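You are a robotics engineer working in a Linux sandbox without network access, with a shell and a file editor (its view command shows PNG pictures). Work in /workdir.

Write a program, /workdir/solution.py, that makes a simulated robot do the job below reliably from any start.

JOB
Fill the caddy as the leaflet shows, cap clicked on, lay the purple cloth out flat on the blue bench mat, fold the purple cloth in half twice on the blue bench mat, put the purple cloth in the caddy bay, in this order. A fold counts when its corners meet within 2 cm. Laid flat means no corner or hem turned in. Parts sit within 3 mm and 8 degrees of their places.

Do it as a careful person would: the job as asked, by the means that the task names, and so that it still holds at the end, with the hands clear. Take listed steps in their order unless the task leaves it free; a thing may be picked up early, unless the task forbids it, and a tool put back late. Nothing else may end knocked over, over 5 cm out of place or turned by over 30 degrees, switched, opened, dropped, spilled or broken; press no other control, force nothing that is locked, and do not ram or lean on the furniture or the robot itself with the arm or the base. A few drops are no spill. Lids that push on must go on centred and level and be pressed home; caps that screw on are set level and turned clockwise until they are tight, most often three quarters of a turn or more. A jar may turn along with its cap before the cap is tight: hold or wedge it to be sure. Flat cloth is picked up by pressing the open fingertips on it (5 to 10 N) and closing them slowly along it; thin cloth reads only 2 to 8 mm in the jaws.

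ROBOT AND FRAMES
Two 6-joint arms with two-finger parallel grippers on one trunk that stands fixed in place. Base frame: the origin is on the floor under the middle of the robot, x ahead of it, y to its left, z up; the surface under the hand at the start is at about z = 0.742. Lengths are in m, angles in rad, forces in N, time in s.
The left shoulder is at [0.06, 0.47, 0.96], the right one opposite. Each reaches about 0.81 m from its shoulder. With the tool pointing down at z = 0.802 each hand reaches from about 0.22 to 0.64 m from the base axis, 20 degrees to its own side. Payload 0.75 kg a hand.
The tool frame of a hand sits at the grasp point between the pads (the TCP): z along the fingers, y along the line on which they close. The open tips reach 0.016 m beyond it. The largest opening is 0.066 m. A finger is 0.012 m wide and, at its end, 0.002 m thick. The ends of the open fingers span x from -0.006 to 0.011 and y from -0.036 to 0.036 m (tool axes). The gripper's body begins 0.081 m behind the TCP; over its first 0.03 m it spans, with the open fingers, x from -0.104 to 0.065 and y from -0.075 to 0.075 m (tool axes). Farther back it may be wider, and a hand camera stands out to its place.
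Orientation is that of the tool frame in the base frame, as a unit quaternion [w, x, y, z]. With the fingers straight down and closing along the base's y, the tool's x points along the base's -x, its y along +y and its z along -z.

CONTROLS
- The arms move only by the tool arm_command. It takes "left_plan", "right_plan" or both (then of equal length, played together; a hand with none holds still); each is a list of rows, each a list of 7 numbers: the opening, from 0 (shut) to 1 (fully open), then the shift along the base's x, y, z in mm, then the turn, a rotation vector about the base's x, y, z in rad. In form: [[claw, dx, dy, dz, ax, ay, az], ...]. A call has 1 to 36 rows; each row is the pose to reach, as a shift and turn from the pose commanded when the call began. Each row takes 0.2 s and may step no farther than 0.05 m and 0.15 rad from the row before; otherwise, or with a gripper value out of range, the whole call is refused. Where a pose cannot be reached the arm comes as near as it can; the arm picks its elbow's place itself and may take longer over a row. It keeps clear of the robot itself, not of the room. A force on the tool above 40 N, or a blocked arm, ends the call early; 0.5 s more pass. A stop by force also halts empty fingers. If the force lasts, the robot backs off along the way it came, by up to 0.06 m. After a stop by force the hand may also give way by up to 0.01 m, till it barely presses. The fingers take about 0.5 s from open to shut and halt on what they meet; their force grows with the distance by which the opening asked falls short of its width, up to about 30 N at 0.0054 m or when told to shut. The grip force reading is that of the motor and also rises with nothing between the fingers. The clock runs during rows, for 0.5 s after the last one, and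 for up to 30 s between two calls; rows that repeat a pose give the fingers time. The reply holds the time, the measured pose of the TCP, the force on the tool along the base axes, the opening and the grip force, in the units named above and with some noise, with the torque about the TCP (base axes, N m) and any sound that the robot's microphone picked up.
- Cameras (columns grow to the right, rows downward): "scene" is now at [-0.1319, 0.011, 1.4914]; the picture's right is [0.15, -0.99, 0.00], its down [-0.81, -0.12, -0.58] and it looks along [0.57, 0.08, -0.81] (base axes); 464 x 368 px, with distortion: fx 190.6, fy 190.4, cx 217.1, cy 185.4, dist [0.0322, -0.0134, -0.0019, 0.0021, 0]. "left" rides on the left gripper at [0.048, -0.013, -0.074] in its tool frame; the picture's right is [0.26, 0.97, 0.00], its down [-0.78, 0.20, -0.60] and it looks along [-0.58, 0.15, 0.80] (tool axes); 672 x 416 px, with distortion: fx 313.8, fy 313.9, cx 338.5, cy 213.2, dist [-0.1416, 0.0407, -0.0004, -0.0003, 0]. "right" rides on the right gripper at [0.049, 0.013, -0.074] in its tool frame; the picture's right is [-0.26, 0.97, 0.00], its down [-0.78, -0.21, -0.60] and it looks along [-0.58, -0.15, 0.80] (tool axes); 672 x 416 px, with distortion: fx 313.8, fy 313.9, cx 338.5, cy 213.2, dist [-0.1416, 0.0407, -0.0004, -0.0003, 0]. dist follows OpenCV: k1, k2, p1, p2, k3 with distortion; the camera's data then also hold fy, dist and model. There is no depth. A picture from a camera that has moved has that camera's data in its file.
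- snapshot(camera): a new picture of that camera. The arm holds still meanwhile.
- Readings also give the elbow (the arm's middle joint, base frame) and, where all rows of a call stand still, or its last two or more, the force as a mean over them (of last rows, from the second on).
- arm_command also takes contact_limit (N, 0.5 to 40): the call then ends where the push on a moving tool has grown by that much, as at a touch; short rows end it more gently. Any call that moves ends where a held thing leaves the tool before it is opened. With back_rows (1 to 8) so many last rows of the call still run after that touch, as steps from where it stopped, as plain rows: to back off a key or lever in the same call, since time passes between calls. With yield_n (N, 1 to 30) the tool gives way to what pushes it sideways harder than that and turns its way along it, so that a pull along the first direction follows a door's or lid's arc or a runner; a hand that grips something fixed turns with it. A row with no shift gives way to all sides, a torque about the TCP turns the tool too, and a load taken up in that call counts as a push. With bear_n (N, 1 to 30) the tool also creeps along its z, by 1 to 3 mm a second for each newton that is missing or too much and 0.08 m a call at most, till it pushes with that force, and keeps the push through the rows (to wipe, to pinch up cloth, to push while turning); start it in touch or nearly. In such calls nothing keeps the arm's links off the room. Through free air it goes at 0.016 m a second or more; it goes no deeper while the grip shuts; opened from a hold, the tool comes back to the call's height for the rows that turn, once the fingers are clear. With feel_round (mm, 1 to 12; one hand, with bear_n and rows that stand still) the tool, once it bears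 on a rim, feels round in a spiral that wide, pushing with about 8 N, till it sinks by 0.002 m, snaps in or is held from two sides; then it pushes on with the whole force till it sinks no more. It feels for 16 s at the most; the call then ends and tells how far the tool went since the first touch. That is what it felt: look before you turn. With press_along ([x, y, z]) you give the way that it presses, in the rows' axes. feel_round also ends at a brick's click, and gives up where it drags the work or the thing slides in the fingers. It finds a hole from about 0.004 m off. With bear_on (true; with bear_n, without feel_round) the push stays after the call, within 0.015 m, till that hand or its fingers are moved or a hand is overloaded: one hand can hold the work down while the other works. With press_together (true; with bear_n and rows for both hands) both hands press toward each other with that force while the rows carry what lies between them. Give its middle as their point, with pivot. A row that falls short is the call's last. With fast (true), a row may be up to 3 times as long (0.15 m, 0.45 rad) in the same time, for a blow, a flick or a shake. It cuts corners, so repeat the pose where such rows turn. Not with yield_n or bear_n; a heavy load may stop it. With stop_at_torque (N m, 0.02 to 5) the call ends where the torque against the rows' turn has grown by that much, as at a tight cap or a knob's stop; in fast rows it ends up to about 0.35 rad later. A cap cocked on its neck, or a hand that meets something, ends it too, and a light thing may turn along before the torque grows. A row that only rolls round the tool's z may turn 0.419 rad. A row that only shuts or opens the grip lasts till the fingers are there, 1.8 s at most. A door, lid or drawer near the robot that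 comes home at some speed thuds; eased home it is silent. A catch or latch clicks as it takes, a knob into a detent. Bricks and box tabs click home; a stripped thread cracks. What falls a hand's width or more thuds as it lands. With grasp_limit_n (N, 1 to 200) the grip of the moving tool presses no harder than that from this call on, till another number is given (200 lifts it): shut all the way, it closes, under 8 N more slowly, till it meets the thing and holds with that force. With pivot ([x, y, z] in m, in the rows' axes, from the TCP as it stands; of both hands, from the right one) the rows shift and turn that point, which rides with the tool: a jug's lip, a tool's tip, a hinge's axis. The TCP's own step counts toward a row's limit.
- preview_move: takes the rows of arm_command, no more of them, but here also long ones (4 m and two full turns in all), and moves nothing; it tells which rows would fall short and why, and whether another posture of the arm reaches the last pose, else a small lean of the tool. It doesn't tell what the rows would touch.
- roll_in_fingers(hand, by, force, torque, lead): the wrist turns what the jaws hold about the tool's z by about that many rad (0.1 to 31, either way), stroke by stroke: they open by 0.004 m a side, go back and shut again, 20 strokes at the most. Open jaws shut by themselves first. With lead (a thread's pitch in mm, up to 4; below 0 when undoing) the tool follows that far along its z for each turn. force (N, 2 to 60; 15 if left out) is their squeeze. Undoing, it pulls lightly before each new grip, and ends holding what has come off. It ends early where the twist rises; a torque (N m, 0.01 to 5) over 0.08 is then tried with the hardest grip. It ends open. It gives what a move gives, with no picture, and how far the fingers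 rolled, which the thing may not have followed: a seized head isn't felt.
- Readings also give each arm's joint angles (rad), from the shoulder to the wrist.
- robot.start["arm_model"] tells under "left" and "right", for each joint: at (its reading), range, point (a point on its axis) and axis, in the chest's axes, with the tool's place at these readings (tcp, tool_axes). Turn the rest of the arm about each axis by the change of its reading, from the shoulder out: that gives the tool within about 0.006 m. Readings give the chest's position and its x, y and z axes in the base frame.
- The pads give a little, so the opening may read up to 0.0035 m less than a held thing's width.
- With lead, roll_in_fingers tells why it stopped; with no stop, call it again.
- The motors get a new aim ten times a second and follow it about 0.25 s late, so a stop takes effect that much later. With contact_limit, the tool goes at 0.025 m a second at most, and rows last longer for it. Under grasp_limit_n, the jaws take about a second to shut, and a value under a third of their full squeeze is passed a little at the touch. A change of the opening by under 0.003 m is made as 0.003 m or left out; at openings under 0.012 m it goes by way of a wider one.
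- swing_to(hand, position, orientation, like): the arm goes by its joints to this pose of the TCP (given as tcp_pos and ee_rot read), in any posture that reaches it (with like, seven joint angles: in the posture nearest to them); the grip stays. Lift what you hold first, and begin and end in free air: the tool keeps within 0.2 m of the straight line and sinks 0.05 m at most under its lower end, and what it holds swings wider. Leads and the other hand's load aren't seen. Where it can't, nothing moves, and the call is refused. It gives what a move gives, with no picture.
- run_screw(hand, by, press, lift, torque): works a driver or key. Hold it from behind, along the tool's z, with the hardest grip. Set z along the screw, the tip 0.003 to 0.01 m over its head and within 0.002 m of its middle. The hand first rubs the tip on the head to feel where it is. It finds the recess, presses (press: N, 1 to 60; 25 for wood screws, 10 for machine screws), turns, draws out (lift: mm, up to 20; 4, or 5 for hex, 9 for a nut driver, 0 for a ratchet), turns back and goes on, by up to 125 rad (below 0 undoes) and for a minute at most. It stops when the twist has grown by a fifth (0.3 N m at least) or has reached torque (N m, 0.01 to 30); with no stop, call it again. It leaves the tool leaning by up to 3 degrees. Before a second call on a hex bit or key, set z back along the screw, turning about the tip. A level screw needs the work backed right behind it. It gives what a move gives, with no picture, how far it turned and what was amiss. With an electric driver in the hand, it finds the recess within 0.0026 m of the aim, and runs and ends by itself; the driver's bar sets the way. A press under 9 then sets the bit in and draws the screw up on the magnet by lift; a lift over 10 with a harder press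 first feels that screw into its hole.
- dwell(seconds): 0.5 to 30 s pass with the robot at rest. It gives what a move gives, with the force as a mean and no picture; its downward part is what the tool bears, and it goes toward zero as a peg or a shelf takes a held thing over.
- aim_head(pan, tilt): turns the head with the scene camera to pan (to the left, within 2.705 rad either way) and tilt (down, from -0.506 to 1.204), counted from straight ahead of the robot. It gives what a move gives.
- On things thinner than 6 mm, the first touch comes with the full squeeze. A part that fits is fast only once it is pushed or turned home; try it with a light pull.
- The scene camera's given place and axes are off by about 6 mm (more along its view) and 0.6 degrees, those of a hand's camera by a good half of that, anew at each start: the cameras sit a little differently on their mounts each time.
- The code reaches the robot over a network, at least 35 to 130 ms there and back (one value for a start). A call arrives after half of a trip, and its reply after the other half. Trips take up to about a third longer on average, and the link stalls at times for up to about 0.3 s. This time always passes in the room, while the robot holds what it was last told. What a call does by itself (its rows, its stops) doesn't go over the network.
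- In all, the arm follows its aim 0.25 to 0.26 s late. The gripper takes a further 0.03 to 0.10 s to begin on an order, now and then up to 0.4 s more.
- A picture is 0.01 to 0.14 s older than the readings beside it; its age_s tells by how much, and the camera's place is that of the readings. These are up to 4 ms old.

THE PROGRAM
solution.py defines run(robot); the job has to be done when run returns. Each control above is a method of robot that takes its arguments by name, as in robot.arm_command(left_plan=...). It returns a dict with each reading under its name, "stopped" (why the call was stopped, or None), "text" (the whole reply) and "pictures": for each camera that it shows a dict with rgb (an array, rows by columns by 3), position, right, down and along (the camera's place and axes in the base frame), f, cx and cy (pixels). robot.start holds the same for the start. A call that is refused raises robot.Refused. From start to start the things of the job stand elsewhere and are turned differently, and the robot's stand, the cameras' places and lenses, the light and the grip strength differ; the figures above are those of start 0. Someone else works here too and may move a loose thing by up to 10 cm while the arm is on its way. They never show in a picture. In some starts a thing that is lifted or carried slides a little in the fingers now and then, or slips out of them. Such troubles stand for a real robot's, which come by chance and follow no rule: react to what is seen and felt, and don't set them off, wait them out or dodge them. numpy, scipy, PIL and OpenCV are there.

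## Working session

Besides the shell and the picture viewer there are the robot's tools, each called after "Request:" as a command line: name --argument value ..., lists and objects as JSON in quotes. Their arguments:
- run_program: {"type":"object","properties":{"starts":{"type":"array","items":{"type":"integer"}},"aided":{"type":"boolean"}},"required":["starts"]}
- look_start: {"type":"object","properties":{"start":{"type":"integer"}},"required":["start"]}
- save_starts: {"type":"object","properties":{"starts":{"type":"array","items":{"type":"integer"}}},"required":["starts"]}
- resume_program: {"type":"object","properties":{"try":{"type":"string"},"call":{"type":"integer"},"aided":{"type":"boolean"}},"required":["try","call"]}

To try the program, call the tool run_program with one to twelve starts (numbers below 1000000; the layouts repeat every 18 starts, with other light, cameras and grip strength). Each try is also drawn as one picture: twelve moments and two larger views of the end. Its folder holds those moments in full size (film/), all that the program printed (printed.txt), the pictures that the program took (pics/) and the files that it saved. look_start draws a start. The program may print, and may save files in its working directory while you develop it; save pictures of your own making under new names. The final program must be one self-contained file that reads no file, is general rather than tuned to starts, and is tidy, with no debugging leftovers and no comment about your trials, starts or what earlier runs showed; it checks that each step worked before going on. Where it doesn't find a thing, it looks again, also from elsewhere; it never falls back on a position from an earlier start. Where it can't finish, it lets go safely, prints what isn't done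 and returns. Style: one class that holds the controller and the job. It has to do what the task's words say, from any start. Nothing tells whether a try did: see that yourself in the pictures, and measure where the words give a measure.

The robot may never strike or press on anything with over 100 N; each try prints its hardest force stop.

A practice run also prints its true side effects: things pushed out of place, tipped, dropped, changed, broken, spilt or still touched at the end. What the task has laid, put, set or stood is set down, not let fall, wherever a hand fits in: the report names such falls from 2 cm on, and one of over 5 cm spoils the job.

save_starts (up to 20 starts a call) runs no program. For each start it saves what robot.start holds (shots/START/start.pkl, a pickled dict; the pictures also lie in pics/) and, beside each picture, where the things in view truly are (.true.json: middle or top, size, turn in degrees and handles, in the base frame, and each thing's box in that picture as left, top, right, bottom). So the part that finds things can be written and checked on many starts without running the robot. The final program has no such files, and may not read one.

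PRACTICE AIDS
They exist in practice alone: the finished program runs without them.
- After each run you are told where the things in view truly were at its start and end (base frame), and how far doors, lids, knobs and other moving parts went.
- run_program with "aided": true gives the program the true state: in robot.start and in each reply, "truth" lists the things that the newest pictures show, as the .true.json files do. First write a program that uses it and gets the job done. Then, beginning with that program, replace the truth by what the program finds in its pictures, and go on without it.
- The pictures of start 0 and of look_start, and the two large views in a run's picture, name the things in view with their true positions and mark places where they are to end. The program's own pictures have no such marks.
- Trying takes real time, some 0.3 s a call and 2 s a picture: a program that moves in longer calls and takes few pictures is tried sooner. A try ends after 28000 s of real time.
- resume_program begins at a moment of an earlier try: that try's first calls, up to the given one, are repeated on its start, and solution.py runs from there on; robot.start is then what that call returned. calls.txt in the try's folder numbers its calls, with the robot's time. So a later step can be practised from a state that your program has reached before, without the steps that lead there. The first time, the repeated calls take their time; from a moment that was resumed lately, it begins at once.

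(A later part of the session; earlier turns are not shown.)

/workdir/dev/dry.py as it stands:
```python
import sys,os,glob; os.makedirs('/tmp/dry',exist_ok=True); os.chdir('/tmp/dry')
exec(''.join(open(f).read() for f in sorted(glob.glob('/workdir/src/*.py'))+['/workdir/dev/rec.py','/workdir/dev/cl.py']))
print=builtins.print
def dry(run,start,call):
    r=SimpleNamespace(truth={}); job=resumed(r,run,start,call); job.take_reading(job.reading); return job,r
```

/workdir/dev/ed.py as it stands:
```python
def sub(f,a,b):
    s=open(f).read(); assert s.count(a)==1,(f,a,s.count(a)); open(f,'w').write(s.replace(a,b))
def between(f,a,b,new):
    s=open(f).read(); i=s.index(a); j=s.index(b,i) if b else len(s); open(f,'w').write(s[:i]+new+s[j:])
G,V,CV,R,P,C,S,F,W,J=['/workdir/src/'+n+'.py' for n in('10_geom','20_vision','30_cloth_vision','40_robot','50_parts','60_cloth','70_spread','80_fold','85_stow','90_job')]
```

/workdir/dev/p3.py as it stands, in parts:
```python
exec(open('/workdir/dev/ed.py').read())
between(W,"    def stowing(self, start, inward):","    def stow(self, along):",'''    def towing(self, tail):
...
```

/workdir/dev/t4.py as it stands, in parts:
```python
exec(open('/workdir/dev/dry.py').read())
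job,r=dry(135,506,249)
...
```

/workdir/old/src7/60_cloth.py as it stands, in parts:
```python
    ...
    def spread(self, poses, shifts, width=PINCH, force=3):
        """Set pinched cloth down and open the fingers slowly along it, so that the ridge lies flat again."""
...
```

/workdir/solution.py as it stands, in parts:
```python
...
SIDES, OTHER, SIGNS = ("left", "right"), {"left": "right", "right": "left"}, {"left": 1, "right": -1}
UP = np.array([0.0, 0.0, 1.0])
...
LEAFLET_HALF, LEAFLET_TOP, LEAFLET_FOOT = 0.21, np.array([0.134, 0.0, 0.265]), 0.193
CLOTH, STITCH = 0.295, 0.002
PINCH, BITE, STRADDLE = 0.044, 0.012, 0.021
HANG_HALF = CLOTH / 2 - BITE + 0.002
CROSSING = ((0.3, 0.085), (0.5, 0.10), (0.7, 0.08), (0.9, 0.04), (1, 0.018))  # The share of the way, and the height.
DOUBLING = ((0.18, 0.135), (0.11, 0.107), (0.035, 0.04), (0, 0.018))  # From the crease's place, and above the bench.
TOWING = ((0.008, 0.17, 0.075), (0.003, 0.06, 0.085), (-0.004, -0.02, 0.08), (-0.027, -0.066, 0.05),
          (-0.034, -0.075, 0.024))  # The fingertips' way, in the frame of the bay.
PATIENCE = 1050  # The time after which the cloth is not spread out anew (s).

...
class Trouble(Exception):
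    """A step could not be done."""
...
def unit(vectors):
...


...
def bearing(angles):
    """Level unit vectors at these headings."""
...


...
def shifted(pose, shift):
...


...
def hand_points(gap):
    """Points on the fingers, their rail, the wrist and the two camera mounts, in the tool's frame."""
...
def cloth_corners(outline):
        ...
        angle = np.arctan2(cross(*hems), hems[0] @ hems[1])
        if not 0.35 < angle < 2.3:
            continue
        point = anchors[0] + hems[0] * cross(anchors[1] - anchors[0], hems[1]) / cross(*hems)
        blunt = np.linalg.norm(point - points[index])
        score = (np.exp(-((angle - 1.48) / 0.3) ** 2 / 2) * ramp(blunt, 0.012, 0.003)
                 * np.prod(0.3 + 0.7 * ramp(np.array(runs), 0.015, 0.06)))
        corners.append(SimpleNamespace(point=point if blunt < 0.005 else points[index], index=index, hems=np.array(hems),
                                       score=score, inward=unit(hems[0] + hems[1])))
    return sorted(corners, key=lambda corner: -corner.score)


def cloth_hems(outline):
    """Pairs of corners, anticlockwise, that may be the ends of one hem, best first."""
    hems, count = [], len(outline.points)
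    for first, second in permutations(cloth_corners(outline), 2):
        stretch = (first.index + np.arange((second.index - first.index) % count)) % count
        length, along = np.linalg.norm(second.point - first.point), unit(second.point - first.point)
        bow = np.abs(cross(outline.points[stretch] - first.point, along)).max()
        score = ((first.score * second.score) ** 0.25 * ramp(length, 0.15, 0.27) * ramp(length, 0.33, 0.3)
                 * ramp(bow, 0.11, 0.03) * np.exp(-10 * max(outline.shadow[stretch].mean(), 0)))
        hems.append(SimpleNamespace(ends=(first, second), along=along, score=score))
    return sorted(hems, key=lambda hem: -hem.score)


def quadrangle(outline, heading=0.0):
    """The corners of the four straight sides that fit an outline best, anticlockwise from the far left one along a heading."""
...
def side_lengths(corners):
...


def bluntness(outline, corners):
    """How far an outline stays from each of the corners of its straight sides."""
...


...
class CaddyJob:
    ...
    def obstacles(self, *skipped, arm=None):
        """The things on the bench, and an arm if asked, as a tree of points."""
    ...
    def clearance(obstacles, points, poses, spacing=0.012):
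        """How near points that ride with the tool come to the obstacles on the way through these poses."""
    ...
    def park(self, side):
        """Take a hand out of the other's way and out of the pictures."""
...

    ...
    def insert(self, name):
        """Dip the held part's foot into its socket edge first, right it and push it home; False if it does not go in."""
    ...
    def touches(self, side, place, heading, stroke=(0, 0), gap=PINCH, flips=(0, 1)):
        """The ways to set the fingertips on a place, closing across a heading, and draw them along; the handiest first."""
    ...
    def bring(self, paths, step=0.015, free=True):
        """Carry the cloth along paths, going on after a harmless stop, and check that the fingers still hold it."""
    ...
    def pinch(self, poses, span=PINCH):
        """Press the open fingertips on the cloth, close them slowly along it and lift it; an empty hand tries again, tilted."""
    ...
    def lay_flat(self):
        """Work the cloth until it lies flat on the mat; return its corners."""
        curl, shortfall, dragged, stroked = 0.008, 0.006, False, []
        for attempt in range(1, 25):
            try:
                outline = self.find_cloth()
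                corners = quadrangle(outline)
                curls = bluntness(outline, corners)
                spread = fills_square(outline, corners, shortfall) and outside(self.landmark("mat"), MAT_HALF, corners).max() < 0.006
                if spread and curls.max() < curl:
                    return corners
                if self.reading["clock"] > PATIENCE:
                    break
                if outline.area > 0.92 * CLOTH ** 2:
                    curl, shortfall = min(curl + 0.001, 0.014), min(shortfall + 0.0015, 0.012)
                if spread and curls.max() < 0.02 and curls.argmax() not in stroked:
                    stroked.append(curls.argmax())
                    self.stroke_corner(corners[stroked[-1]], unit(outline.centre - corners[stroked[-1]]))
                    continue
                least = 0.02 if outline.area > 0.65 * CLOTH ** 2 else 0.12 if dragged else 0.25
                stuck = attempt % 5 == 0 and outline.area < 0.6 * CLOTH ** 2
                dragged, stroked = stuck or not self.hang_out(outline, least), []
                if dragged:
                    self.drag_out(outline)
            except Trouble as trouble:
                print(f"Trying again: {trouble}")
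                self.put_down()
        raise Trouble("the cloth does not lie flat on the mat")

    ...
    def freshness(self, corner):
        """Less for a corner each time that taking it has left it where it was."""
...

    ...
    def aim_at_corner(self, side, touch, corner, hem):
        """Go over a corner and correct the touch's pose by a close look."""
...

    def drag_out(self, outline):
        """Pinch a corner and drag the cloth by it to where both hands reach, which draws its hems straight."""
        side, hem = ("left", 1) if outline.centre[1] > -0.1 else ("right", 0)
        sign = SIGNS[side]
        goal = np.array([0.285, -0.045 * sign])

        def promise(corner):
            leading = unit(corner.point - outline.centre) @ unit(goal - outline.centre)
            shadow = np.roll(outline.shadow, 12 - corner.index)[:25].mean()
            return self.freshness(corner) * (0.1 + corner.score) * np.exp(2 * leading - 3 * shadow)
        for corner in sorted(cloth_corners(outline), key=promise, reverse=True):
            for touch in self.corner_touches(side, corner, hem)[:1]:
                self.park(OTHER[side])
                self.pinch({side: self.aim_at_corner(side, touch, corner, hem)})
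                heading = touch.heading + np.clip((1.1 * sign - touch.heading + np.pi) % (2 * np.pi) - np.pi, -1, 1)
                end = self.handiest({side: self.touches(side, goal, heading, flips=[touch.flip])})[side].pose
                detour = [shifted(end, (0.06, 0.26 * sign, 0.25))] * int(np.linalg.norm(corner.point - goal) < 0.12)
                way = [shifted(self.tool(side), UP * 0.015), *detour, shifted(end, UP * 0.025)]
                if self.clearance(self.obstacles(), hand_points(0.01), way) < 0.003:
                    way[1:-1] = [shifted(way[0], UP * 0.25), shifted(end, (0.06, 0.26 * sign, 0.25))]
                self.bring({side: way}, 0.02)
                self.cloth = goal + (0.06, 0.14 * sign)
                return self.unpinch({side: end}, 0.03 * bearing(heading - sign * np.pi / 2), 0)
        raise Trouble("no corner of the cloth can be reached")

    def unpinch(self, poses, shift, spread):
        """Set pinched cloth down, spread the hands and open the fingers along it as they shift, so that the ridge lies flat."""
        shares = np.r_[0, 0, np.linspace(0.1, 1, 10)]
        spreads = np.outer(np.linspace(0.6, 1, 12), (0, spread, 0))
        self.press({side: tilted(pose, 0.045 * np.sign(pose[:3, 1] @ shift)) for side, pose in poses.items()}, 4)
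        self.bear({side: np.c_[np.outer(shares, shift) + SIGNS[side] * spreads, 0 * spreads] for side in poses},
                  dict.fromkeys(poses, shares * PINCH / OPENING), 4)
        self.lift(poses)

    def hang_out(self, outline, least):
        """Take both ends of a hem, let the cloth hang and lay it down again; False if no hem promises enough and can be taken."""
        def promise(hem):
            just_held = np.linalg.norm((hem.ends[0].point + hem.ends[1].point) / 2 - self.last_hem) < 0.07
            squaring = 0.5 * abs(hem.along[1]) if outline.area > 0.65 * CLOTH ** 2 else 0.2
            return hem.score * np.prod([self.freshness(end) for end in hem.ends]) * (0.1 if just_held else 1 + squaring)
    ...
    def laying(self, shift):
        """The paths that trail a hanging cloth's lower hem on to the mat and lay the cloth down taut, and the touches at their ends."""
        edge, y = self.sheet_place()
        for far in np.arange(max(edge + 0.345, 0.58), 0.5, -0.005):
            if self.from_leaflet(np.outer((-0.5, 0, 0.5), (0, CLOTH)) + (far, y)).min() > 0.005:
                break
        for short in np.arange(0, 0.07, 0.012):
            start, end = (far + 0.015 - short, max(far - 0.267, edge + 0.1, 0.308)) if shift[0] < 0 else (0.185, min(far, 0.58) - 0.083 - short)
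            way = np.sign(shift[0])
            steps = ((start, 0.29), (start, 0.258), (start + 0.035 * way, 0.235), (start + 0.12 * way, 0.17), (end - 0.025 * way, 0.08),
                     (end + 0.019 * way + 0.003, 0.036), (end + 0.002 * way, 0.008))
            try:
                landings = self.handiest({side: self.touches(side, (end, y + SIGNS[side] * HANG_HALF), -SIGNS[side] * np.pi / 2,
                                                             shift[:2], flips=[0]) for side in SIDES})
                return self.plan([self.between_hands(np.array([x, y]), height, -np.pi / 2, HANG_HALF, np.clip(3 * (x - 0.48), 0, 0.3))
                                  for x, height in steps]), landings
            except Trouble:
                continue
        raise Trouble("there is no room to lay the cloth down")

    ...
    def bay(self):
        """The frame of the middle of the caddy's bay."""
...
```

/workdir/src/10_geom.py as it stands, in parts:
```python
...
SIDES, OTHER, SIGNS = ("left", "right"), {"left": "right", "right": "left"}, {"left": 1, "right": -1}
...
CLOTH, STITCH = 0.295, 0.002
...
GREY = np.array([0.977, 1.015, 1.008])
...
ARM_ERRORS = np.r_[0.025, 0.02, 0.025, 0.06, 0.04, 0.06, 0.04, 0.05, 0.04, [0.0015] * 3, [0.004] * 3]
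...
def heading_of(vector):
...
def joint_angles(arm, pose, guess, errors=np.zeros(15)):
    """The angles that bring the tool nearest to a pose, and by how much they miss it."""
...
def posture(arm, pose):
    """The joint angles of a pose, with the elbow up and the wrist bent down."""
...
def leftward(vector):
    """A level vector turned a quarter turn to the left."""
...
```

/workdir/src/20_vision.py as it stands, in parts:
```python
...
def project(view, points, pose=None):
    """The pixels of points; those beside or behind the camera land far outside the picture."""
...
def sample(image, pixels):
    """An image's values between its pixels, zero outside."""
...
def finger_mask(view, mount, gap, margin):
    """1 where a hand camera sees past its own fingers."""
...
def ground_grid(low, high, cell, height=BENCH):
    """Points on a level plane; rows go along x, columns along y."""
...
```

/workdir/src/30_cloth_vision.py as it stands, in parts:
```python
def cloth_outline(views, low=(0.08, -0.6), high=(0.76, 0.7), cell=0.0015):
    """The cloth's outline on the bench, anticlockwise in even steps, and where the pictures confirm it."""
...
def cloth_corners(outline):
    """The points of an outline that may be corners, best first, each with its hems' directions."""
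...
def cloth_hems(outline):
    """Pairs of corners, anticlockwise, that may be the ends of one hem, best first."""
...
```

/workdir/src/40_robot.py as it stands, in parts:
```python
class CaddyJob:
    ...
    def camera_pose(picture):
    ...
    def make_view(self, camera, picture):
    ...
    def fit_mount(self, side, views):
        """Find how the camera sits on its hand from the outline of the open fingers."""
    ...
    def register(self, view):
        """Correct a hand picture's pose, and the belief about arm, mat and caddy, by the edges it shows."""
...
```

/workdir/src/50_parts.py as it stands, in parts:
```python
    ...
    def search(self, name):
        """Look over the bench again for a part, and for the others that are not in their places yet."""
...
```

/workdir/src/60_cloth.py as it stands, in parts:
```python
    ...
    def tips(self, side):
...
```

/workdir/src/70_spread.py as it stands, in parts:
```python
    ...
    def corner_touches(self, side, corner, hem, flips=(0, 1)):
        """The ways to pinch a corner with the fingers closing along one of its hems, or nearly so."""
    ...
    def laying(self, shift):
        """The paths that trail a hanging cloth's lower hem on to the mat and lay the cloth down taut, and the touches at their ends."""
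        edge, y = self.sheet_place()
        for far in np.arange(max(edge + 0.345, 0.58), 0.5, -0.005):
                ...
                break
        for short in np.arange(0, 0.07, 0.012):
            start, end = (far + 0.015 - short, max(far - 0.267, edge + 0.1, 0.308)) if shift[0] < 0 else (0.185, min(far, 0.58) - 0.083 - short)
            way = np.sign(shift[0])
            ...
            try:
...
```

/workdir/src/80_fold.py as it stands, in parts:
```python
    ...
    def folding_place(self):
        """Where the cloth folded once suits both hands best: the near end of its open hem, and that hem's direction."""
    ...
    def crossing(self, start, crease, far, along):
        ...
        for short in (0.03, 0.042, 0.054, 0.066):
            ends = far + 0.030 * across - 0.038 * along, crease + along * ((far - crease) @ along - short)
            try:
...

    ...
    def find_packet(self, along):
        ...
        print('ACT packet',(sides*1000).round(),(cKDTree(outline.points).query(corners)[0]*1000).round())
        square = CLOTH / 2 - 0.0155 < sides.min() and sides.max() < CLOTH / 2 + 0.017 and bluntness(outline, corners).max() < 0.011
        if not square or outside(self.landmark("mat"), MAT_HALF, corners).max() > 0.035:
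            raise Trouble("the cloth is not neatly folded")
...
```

View /workdir/pics/a.png

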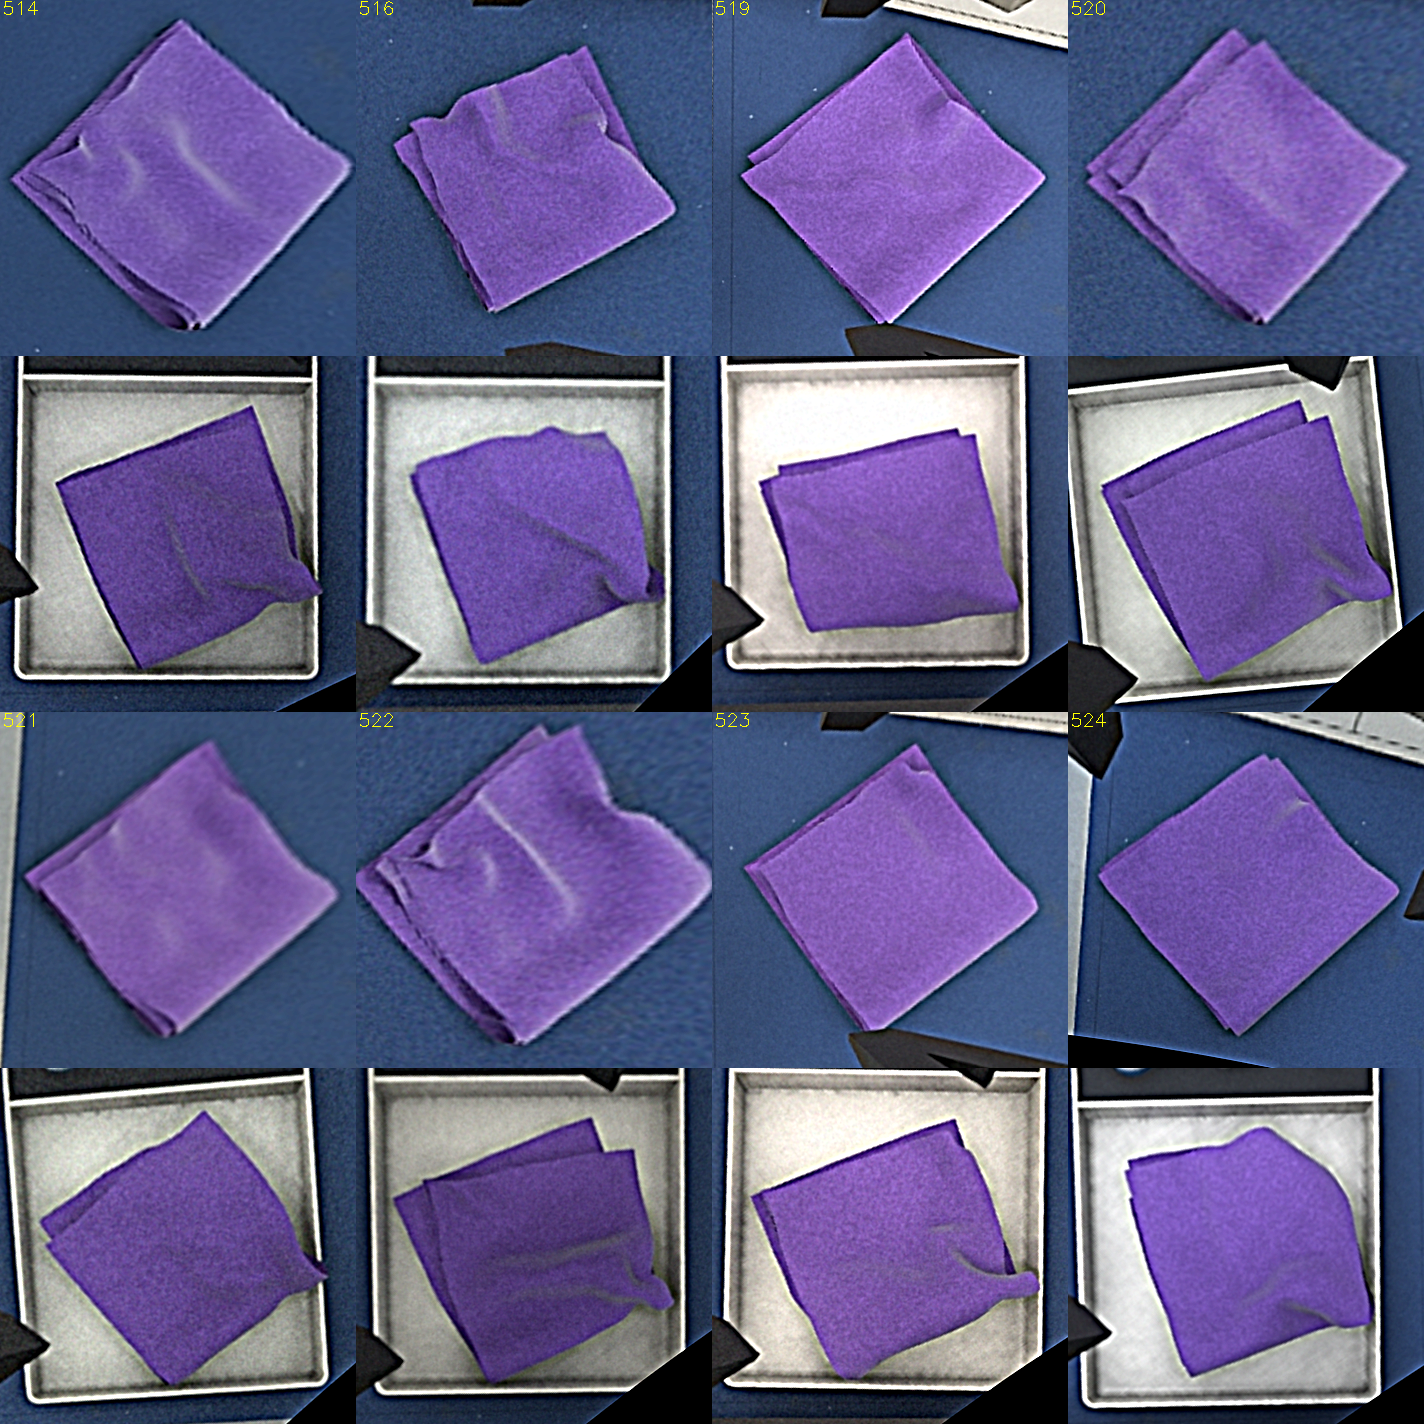

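```bash
cd /workdir; cat > /tmp/t.py <<'EOF'
exec(open('/workdir/dev/dry.py').read())
import re
for run,s in [(134,494),(134,495),(134,497),(134,498)]+[(135,k) for k in (502,503,505,506,507,508,509,510,513)]:
    L=open(f'/workdir/runs/{run}_start{s}/log.txt').read().split('\n')
    def at(lbl):
        i=next((i for i,l in enumerate(L) if l.startswith('PHASE '+lbl)),None)
        if i is None: return None,None
        return int(re.search(r'#(\d+)',L[i-1])[1]),np.array(eval('['+L[i].split(lbl)[1].replace(') (','),(')+']'))
    k,H=at('held'); Gn=at('patted')[1]; Gn=at('gone')[1] if Gn is None else Gn
    job,r=dry(run,s,k); near,along=job.folding_place(); across=-leftward(along); M=np.c_[along,across]
    f=lambda v:(np.array(v)).round(2)
    print(s,'mat',job.belief[30:32].round(2),'ang',round(np.degrees(heading_of(along))),'Lz',f(job.tool('left')[:2,2]@M),'Ly',f(job.tool('left')[:2,1]@M),'Rz',f(job.tool('right')[:2,2]@M),'R-L',((job.tips('right')-job.tips('left'))[:2]@M*1000).round(),'tips',H[0],'top-tips',Gn[2:4,:2].mean(0)-H[0,:2],'bot',Gn[[1,4],:2].mean(0),'top-bot',Gn[2:4,:2].mean(0)-Gn[[1,4],:2].mean(0))
EOF
python3 /tmp/t.py
cat > dev/replay.py <<'EOF'
exec(open('/workdir/dev/dry.py').read())
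import json
def load(job,f):
    j=json.load(open(f+'.json')); j['rgb']=cv2.imread(f+'.png')[...,::-1]
    side='left' if 'left' in f else 'right'; arm=job.arms[side]
    tool=job.camera_pose(j)@np.linalg.inv(arm.given_mount); arm.angles=joint_angles(arm,tool,posture(arm,tool))[0]
    job.reading=dict(job.reading,**{side+'_finger_gap':0.066}); return job.make_view(side,j)
def setup(ref,d,cal):
    job,r=dry(*ref); arm=job.arms['left']
    j=json.load(open(d+'000_left.json')); j['rgb']=cv2.imread(d+'000_left.png')[...,::-1]; arm.first_picture=j
    job.belief[:15]=0; job.doubt[:15]=0; job.doubt[:,:15]=0; job.doubt[:15,:15]=np.diag(ARM_ERRORS**2); job.doubt[30:,30:]+=np.diag([.002,.002,.004,.006,.006,.02])**2
    job.gains['left']=np.ones(3); v=load(job,d+'000_left'); px=v.rgb[finger_mask(v,arm.mount,0.066,1)<0.5]+1; job.gains['left']=GREY/np.median(px/px.mean(1,keepdims=True),0)
    vs=[load(job,d+c) for c in cal]; job.fit_mount('left',vs)
    for v in vs*2: job.register(v)
    job.spent=[]; return job
def outline_of(job,d,names):
    vs=[load(job,d+n) for n in names]
    for v in vs: job.register(v)
    return cloth_outline(vs),vs
EOF
cat > /tmp/u.py <<'EOF'
exec(open('/workdir/dev/replay.py').read())
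d='/workdir/runs/137_start517/pics/'
ls=[os.path.basename(f)[:-4] for f in sorted(glob.glob(d+'*left.png'))]; print(ls[:10])
job=setup((134,499,150),d,ls[1:7])
print('leaflet',job.leaflet[:2,3],job.leaflet[:2,0],job.belief[30:])
ims=[]
for names in (['164_left','167_left'],['200_left','203_left'],['229_left','231_left'],['233_left','235_left'],['315_left','318_left']):
    names=[n if os.path.exists(d+n+'.png') else ls[ls.index(names[0])+1] for n in names]
    o,vs=outline_of(job,d,names); print(names,'area',round(o.area/CLOTH**2,2),o.centre,o.seen.mean())
    g=ground_grid((0.12,-0.3),(0.62,0.3),0.0012); im=np.ascontiguousarray(sample(vs[0].rgb,project(vs[0],g))[::-1,::-1,::-1].astype(np.uint8))
    px=lambda p:(int((0.3-p[1])/0.0012),int((0.62-p[0])/0.0012))
    for p in o.points: cv2.circle(im,px(p),0,(0,255,0))
    for c in cloth_corners(o):
        cv2.putText(im,str(c.index),px(c.point),0,0.5,(0,255,255)); print('  corner',c.index,c.point.round(3),round(c.score,2),{(s,h):[t.flip for t in job.corner_touches(s,c,h)][:1] for s in SIDES for h in (0,1)})
    for h in cloth_hems(o)[:4]: print('  hem',[e.index for e in h.ends],round(h.score,3))
    ims.append(im)
ims.append(0*im)
cv2.imwrite('/workdir/pics/a.png',np.vstack([np.hstack(ims[:3]),np.hstack(ims[3:])]))
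EOF
python3 /tmp/u.py
```

```text
494 mat [ 0.46 -0.2 ] ang 41 Lz [-0.47  0.51] Ly [-0.74 -0.67] Rz [ 0.5  -0.42] R-L [  9. 102.] tips [-40  23  22] top-tips [ 19.5 -31. ] bot [-7.5 -1.5] top-bot [-13.   -6.5]
495 mat [ 0.45 -0.15] ang 30 Lz [-0.49  0.5 ] Ly [-0.71 -0.7 ] Rz [ 0.59 -0.36] R-L [ 8. 93.] tips [-43  28  20] top-tips [ 28. -31.] bot [-10.5  -1. ] top-bot [-4.5 -2. ]
497 mat [ 0.55 -0.1 ] ang 36 Lz [-0.51  0.47] Ly [-0.69 -0.73] Rz [ 0.6  -0.35] R-L [ 2. 99.] tips [-41  25  20] top-tips [ 27.5 -22.5] bot [-7.5  8. ] top-bot [-6.  -5.5]
498 mat [ 0.45 -0.1 ] ang 24 Lz [-0.53  0.49] Ly [-0.68 -0.73] Rz [ 0.57 -0.31] R-L [ 5. 97.] tips [-42  28  16] top-tips [ 27.  -33.5] bot [-10.   -2.5] top-bot [-5. -3.]
502 mat [ 0.56 -0.1 ] ang 38 Lz [-0.5   0.49] Ly [-0.71 -0.7 ] Rz [ 0.6  -0.37] R-L [ 2. 94.] tips [-35  29  21] top-tips [ 21.5 -30. ] bot [-17.5   2.5] top-bot [ 4.  -3.5]
503 mat [ 0.51 -0.2 ] ang 41 Lz [-0.5   0.49] Ly [-0.71 -0.71] Rz [ 0.51 -0.39] R-L [-5. 98.] tips [-32  30  22] top-tips [ 11.5 -27. ] bot [-12.    2.5] top-bot [-8.5  0.5]
505 mat [ 0.46 -0.15] ang 33 Lz [-0.49  0.5 ] Ly [-0.72 -0.7 ] Rz [ 0.59 -0.38] R-L [ 1. 90.] tips [-35  29  20] top-tips [ 30.  -38.5] bot [-17.  -4.] top-bot [12.  -5.5]
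506 mat [ 0.45 -0.15] ang 38 Lz [-0.49  0.5 ] Ly [-0.72 -0.7 ] Rz [ 0.59 -0.37] R-L [ 4. 87.] tips [-36  28  21] top-tips [ 31. -37.] bot [-12.   -0.5] top-bot [ 7.  -8.5]
507 mat [ 0.51 -0.2 ] ang 41 Lz [-0.5   0.48] Ly [-0.7  -0.71] Rz [ 0.53 -0.38] R-L [ -0. 101.] tips [-35  27  22] top-tips [ 26. -21.] bot [-7. 10.] top-bot [-2. -4.]
508 mat [ 0.46 -0.15] ang 61 Lz [-0.5  0.5] Ly [-0.71 -0.71] Rz [ 0.67 -0.22] R-L [  2. 102.] tips [-36  27  27] top-tips [ 31. -32.] bot [-7. -2.] top-bot [ 2. -3.]
509 mat [ 0.55 -0.26] ang 38 Lz [-0.5   0.48] Ly [-0.7  -0.71] Rz [ 0.44 -0.41] R-L [-2. 97.] tips [-33  28  23] top-tips [ 30.5 -35. ] bot [-6.5  1.5] top-bot [ 4.  -8.5]
510 mat [ 0.46 -0.25] ang 38 Lz [-0.49  0.5 ] Ly [-0.71 -0.7 ] Rz [ 0.42 -0.43] R-L [ 2. 94.] tips [-34  29  24] top-tips [ 39.5 -40. ] bot [-8.5 -6. ] top-bot [14. -5.]
513 mat [ 0.45 -0.15] ang 30 Lz [-0.48  0.51] Ly [-0.74 -0.68] Rz [ 0.57 -0.45] R-L [ 3. 88.] tips [-37  30  20] top-tips [ 42.5 -21.5] bot [-12.  -6.] top-bot [17.5 14.5]
['000_left', '132_left', '135_left', '137_left', '139_left', '144_left', '147_left', '149_left', '164_left', '167_left']
leaflet [ 0.5449 -0.1299] [ 0.9927 -0.1205] [ 0.4591 -0.2545 -0.0112  0.3274 -0.4471 -0.0223]
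['164_left', '167_left'] area 0.32 [0.3228 0.1077] 1.0
  corner 309 [0.305 0.231] 0.34 {('left', 0): [0], ('left', 1): [0], ('right', 0): [], ('right', 1): []}
  corner 235 [0.423 0.161] 0.29 {('left', 0): [0], ('left', 1): [1], ('right', 0): [], ('right', 1): []}
  corner 322 [0.289 0.217] 0.12 {('left', 0): [0], ('left', 1): [0], ('right', 0): [], ('right', 1): []}
  corner 96 [ 0.285 -0.071] 0.09 {('left', 0): [1], ('left', 1): [1], ('right', 0): [0], ('right', 1): [0]}
  hem [np.int64(96), np.int64(235)] 0.135
  hem [np.int64(322), np.int64(96)] 0.124
  hem [np.int64(309), np.int64(96)] 0.115
  hem [np.int64(309), np.int64(235)] 0.0
['200_left', '203_left'] area 0.55 [ 0.3384 -0.1139] 1.0
  corner 324 [ 0.484 -0.079] 0.84 {('left', 0): [], ('left', 1): [1], ('right', 0): [1], ('right', 1): [1]}
  corner 472 [0.228 0.034] 0.39 {('left', 0): [0], ('left', 1): [0], ('right', 0): [0], ('right', 1): [1]}
  corner 176 [ 0.294 -0.307] 0.31 {('left', 0): [], ('left', 1): [], ('right', 0): [0], ('right', 1): [0]}
  hem [np.int64(176), np.int64(324)] 0.713
  hem [np.int64(324), np.int64(472)] 0.415
  hem [np.int64(324), np.int64(176)] 0.0
  hem [np.int64(472), np.int64(324)] 0.0
['229_left', '231_left'] area 0.71 [ 0.3774 -0.0524] 1.0
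  corner 115 [ 0.465 -0.204] 0.86 {('left', 0): [], ('left', 1): [], ('right', 0): [1], ('right', 1): [0]}
  corner 0 [ 0.239 -0.17 ] 0.48 {('left', 0): [1], ('left', 1): [], ('right', 0): [0], ('right', 1): [0]}
  hem [np.int64(0), np.int64(115)] 0.432
  hem [np.int64(115), np.int64(0)] 0.0
['233_left', '236_left'] area 0.71 [ 0.3785 -0.0519] 1.0
  corner 113 [ 0.465 -0.204] 0.92 {('left', 0): [], ('left', 1): [], ('right', 0): [1], ('right', 1): [0]}
  corner 0 [ 0.24 -0.17] 0.58 {('left', 0): [1], ('left', 1): [], ('right', 0): [0], ('right', 1): [0]}
  hem [np.int64(0), np.int64(113)] 0.523
  hem [np.int64(113), np.int64(0)] 0.0
['315_left', '318_left'] area 0.54 [ 0.38   -0.1003] 1.0
  corner 126 [ 0.471 -0.218] 0.48 {('left', 0): [], ('left', 1): [], ('right', 0): [1], ('right', 1): [0]}
  corner 36 [ 0.299 -0.247] 0.43 {('left', 0): [], ('left', 1): [], ('right', 0): [0], ('right', 1): [0]}
  corner 105 [ 0.437 -0.233] 0.07 {('left', 0): [], ('left', 1): [], ('right', 0): [1], ('right', 1): [0]}
  corner 239 [0.467 0.009] 0.01 {('left', 0): [0], ('left', 1): [1], ('right', 0): [1], ('right', 1): [1]}
  hem [np.int64(36), np.int64(126)] 0.14
  hem [np.int64(126), np.int64(239)] 0.078
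  hem [np.int64(105), np.int64(239)] 0.063
  hem [np.int64(126), np.int64(36)] 0.0
```

View /workdir/pics/a.png

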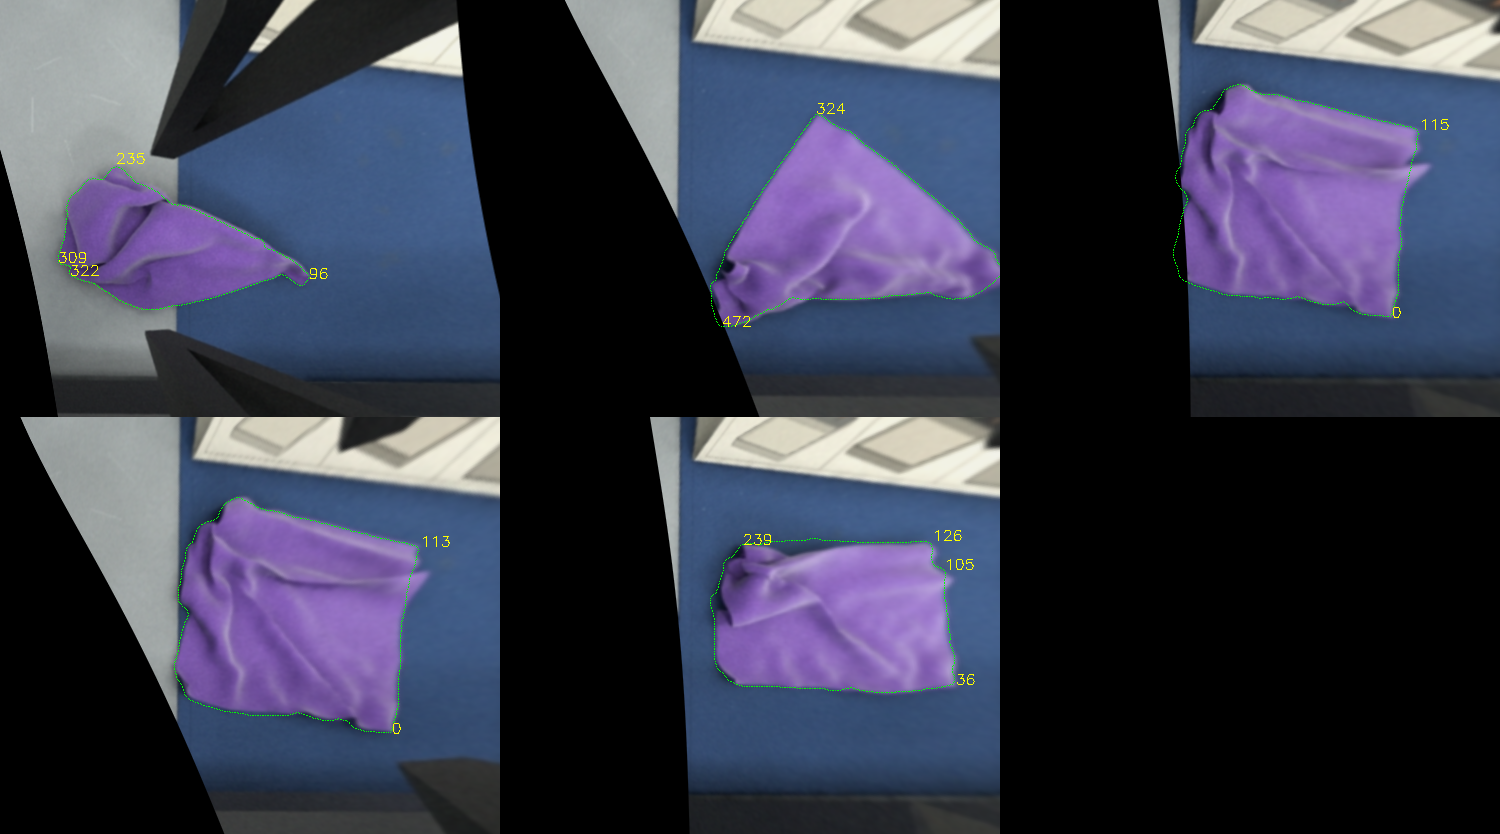

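```bash
cd /workdir; grep -n "ends = far" old/src19/80_fold.py; grep -n "far + 0.0" runs/135_start502/solution.py | head -3; cat > /tmp/e.py <<'EOF'
exec(open('/workdir/dev/ed.py').read())
between(G,"TOWING = (","PATIENCE","""TOWING = ((0, 0.17, 0.075), (-0.005, 0.06, 0.085), (-0.01, -0.02, 0.08), (-0.032, -0.066, 0.05),
          (-0.038, -0.075, 0.024))  # The fingertips' way, in the frame of the bay.
""")
sub(G,"PATIENCE = 1050","PATIENCE = 800")
sub(G,"CLOTH, STITCH = 0.295, 0.002\n","CLOTH, STITCH = 0.295, 0.002\nSHEET = 0.65 * CLOTH ** 2  # From this area on, the cloth lies roughly spread.\n")
sub(F,"far + 0.030 * across - 0.038 * along","far + 0.026 * across - 0.038 * along")
sub(CV,"""score=score, inward=unit(hems[0] + hems[1])))
""","""score=max(score, 1e-4), inward=unit(hems[0] + hems[1])))
    if outline.area > SHEET:
        corners += [other for other in rounded_corners(outline)
                    if all(np.linalg.norm(other.point - corner.point) > 0.02 for corner in corners)]
""")
sub(CV,"def cloth_hems(outline):",'''def rounded_corners(outline):
    """The four corners of a roughly spread cloth, however blunt they are."""
    ends = quadrangle(outline)
    hems = unit(np.stack([np.roll(ends, -1, 0), np.roll(ends, 1, 0)], 1) - ends[:, None])
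    return [SimpleNamespace(point=outline.points[index], index=index, hems=pair, score=1e-4, inward=unit(pair.sum(0)))
            for index, pair in zip(cKDTree(outline.points).query(ends)[1], hems)]


def cloth_hems(outline):''')
sub(CV,"np.arange((second.index - first.index) % count))","np.arange((second.index - first.index) % count + 1))")
sub(S,"least = 0.02 if outline.area > 0.65 * CLOTH ** 2 else","least = 0.002 if outline.area > SHEET else")
sub(S,"if outline.area > 0.65 * CLOTH ** 2 else 0.2","if outline.area > SHEET else 0.2")
between(S,"    def drag_out","    def unpinch",'''    def plan_drag(self, outline, side):
        """The corner by which a hand best drags the cloth, the touch that takes it and the one at the drag's end; or None."""
        sign = SIGNS[side]
        goal = np.array([0.285, -0.045 * sign])

        def promise(corner):
            leading = unit(corner.point - outline.centre) @ unit(goal - outline.centre)
            shadow = np.roll(outline.shadow, 12 - corner.index)[:25].mean()
            return self.freshness(corner) * (0.1 + corner.score) * np.exp(2 * leading - 3 * shadow)
        for corner in sorted(cloth_corners(outline), key=promise, reverse=True):
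            for touch in self.corner_touches(side, corner, int(sign > 0))[:1]:
                heading = touch.heading + np.clip((1.1 * sign - touch.heading + np.pi) % (2 * np.pi) - np.pi, -1, 1)
                for landing in self.touches(side, goal, heading, flips=[touch.flip])[:1]:
                    return corner, touch, landing
        return None

    def drag_out(self, outline):
        """Pinch a corner and drag the cloth by it to where both hands reach, which draws its hems straight."""
        for side in SIDES if outline.centre[1] > -0.1 else SIDES[::-1]:
            plan = self.plan_drag(outline, side)
            if plan:
                break
        else:
            raise Trouble("no corner of the cloth can be reached")
        (corner, touch, landing), sign = plan, SIGNS[side]
        self.park(OTHER[side])
        report(self,'DRAG',[corner])
        self.pinch({side: self.aim_at_corner(side, touch, corner, int(sign > 0))})
        detour = shifted(landing.pose, (0.06, 0.26 * sign, 0.25))
        way = [shifted(self.tool(side), UP * 0.015), shifted(landing.pose, UP * 0.025)]
        if np.linalg.norm(corner.point - landing.place) < 0.12:
            way.insert(1, detour)
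        if self.clearance(self.obstacles(), hand_points(0.01), way) < 0.003:
            way[1:-1] = [shifted(way[0], UP * 0.25), detour]
        self.bring({side: way}, 0.02)
        self.cloth = landing.place + (0.06, 0.14 * sign)
        self.unpinch({side: landing.pose}, 0.03 * bearing(landing.heading - sign * np.pi / 2), 0)

''')
sub(S,"""            start, end = (far + 0.015 - short, max(far - 0.267, edge + 0.1, 0.308)) if shift[0] < 0 else (0.185, min(far, 0.58) - 0.083 - short)
""","""            if shift[0] < 0:
                start, end = far + 0.015 - short, max(far - 0.267, edge + 0.1, 0.308)
            else:
                start, end = np.clip(far - 0.38, 0.168, 0.185), min(far, 0.58) - 0.083 - short
""")
between(F,"        square = CLOTH / 2","        if not square","        square = np.abs(sides - CLOTH / 2 - 0.004).max() < 0.025 and bluntness(outline, corners).max() < 0.018\n")
EOF
python3 /tmp/e.py
cat > /tmp/u.py <<'EOF'
exec(open('/workdir/dev/replay.py').read())
def cal(s,ref):
    d=f'/workdir/runs/137_start{s}/pics/'; ls=[os.path.basename(f)[:-4] for f in sorted(glob.glob(d+'*left.png'))]
    return setup(ref,d,ls[1:7]),d,ls
class Stop(Exception): pass
def stop(*a,**k): raise Stop
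report=lambda job,what,cs: print('   ',what,[c.point.round(3) for c in cs])
import sys
s=int(sys.argv[1]); job,d,ls=cal(s,(134 if s!=525 else 135,{517:499,518:500,515:497,525:507}[s],150))
job.park=lambda s:None; job.aim_at_corner=stop
for first in sys.argv[2:]:
    k=ls.index(first+'_left'); o,vs=outline_of(job,d,ls[k:k+2]); q=quadrangle(o,0.6 if s in(515,525) else 0)
    print(s,first,round(o.area/CLOTH**2,2),(side_lengths(q)*1000).round(),(bluntness(o,q)*1000).round())
    if s in (515,525): continue
    for f in (lambda: job.hang_out(o,0.002 if o.area>SHEET else 0.12), lambda: job.drag_out(o)):
        try: print('    ->',f())
        except Stop: pass
        except Trouble as t: print('   T',t)
if s in(517,518):
    for sh in (-0.068,0.058):
        try: job.laying(np.array([sh,0,0]))
        except Trouble as t: print(t)
EOF
(python3 /tmp/u.py 517 229 315 351 > /tmp/o1 2>&1 & python3 /tmp/u.py 518 196 222 248 302 > /tmp/o2 2>&1 & python3 /tmp/u.py 515 292 > /tmp/o3 2>&1 & python3 /tmp/u.py 525 263 > /tmp/o4 2>&1 & wait); cat /tmp/o[1-4]; python3 dev/clean.py
```

```text
120:            ends = far + 0.024 * across - 0.039 * along, crease + along * ((far - crease) @ along - 0.030)
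1784:            start, end = (far + 0.015 - short, max(far - 0.267, edge + 0.1, 0.308)) if shift[0] < 0 else (0.185, min(far, 0.58) - 0.083 - short)
1916:            ends = far + 0.027 * across - 0.033 * along, crease + along * ((far - crease) @ along - short)
1962:        self.pat("left", far + 0.014 * across - 0.025 * along, heading_of(across - along))
517 229 0.71 [263. 250. 269. 226.] [30. 14.  1.  1.]
ACT skip
ACT lay 0.54 0.308
    HANG in 0.05 [array([0.288, 0.084]), array([ 0.238, -0.17 ])]
    DRAG [array([0.288, 0.084])]
517 315 0.54 [254. 174. 299. 183.] [16. 21. 12.  8.]
ACT skip
    -> False
    DRAG [array([ 0.299, -0.245])]
517 351 0.28 [237.  96. 331. 110.] [ 1. 51. 31.  2.]
ACT lay 0.168 0.442
    HANG out 0.15 [array([ 0.321, -0.236]), array([0.365, 0.042])]
    DRAG [array([0.309, 0.058])]
ACT lay 0.54 0.308
ACT lay 0.168 0.442
518 196 0.68 [287. 243. 257. 205.] [3. 6. 3. 1.]
ACT skip
ACT skip
ACT skip
ACT lay 0.168 0.398
    HANG out 0.04 [array([ 0.427, -0.179]), array([0.423, 0.121])]
    DRAG [array([0.423, 0.121])]
518 222 0.67 [297. 191. 297. 216.] [6. 8. 6. 5.]
ACT lay 0.52 0.308
    HANG in 1.38 [array([0.276, 0.164]), array([ 0.26 , -0.137])]
    DRAG [array([ 0.26 , -0.137])]
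518 248 0.91 [306. 266. 296. 259.] [5. 1. 2. 4.]
ACT lay 0.52 0.308
    HANG in 1.06 [array([0.217, 0.136]), array([ 0.216, -0.163])]
    DRAG [array([0.217, 0.136])]
518 302 0.92 [295. 281. 296. 270.] [3. 8. 2. 3.]
ACT skip
ACT skip
ACT skip
ACT lay 0.168 0.398
    HANG out 0.08 [array([ 0.46 , -0.158]), array([0.466, 0.131])]
    DRAG [array([0.466, 0.131])]
ACT lay 0.52 0.308
ACT lay 0.168 0.398
515 292 0.26 [150. 152. 162. 148.] [13.  3.  7.  1.]
525 263 0.27 [155. 165. 161. 143.] [13.  5.  4.  1.]
undefined set()
unused {None, '_', '__init__'}
self undefined set()
unused local best_placements {'score'}
2069 lines; longest 147
```

```bash
cd /workdir; sed -i 's/for short in np.arange(0, 0.07, 0.012):/for short in np.arange(0, 0.07, 0.006):/' src/70_spread.py; python3 dev/clean.py; cp solution.py old/cleanC.py; cp -r src old/srcC
```

```text
undefined set()
unused {None, '__init__', '_'}
self undefined set()
unused local best_placements {'score'}
2069 lines; longest 147
```

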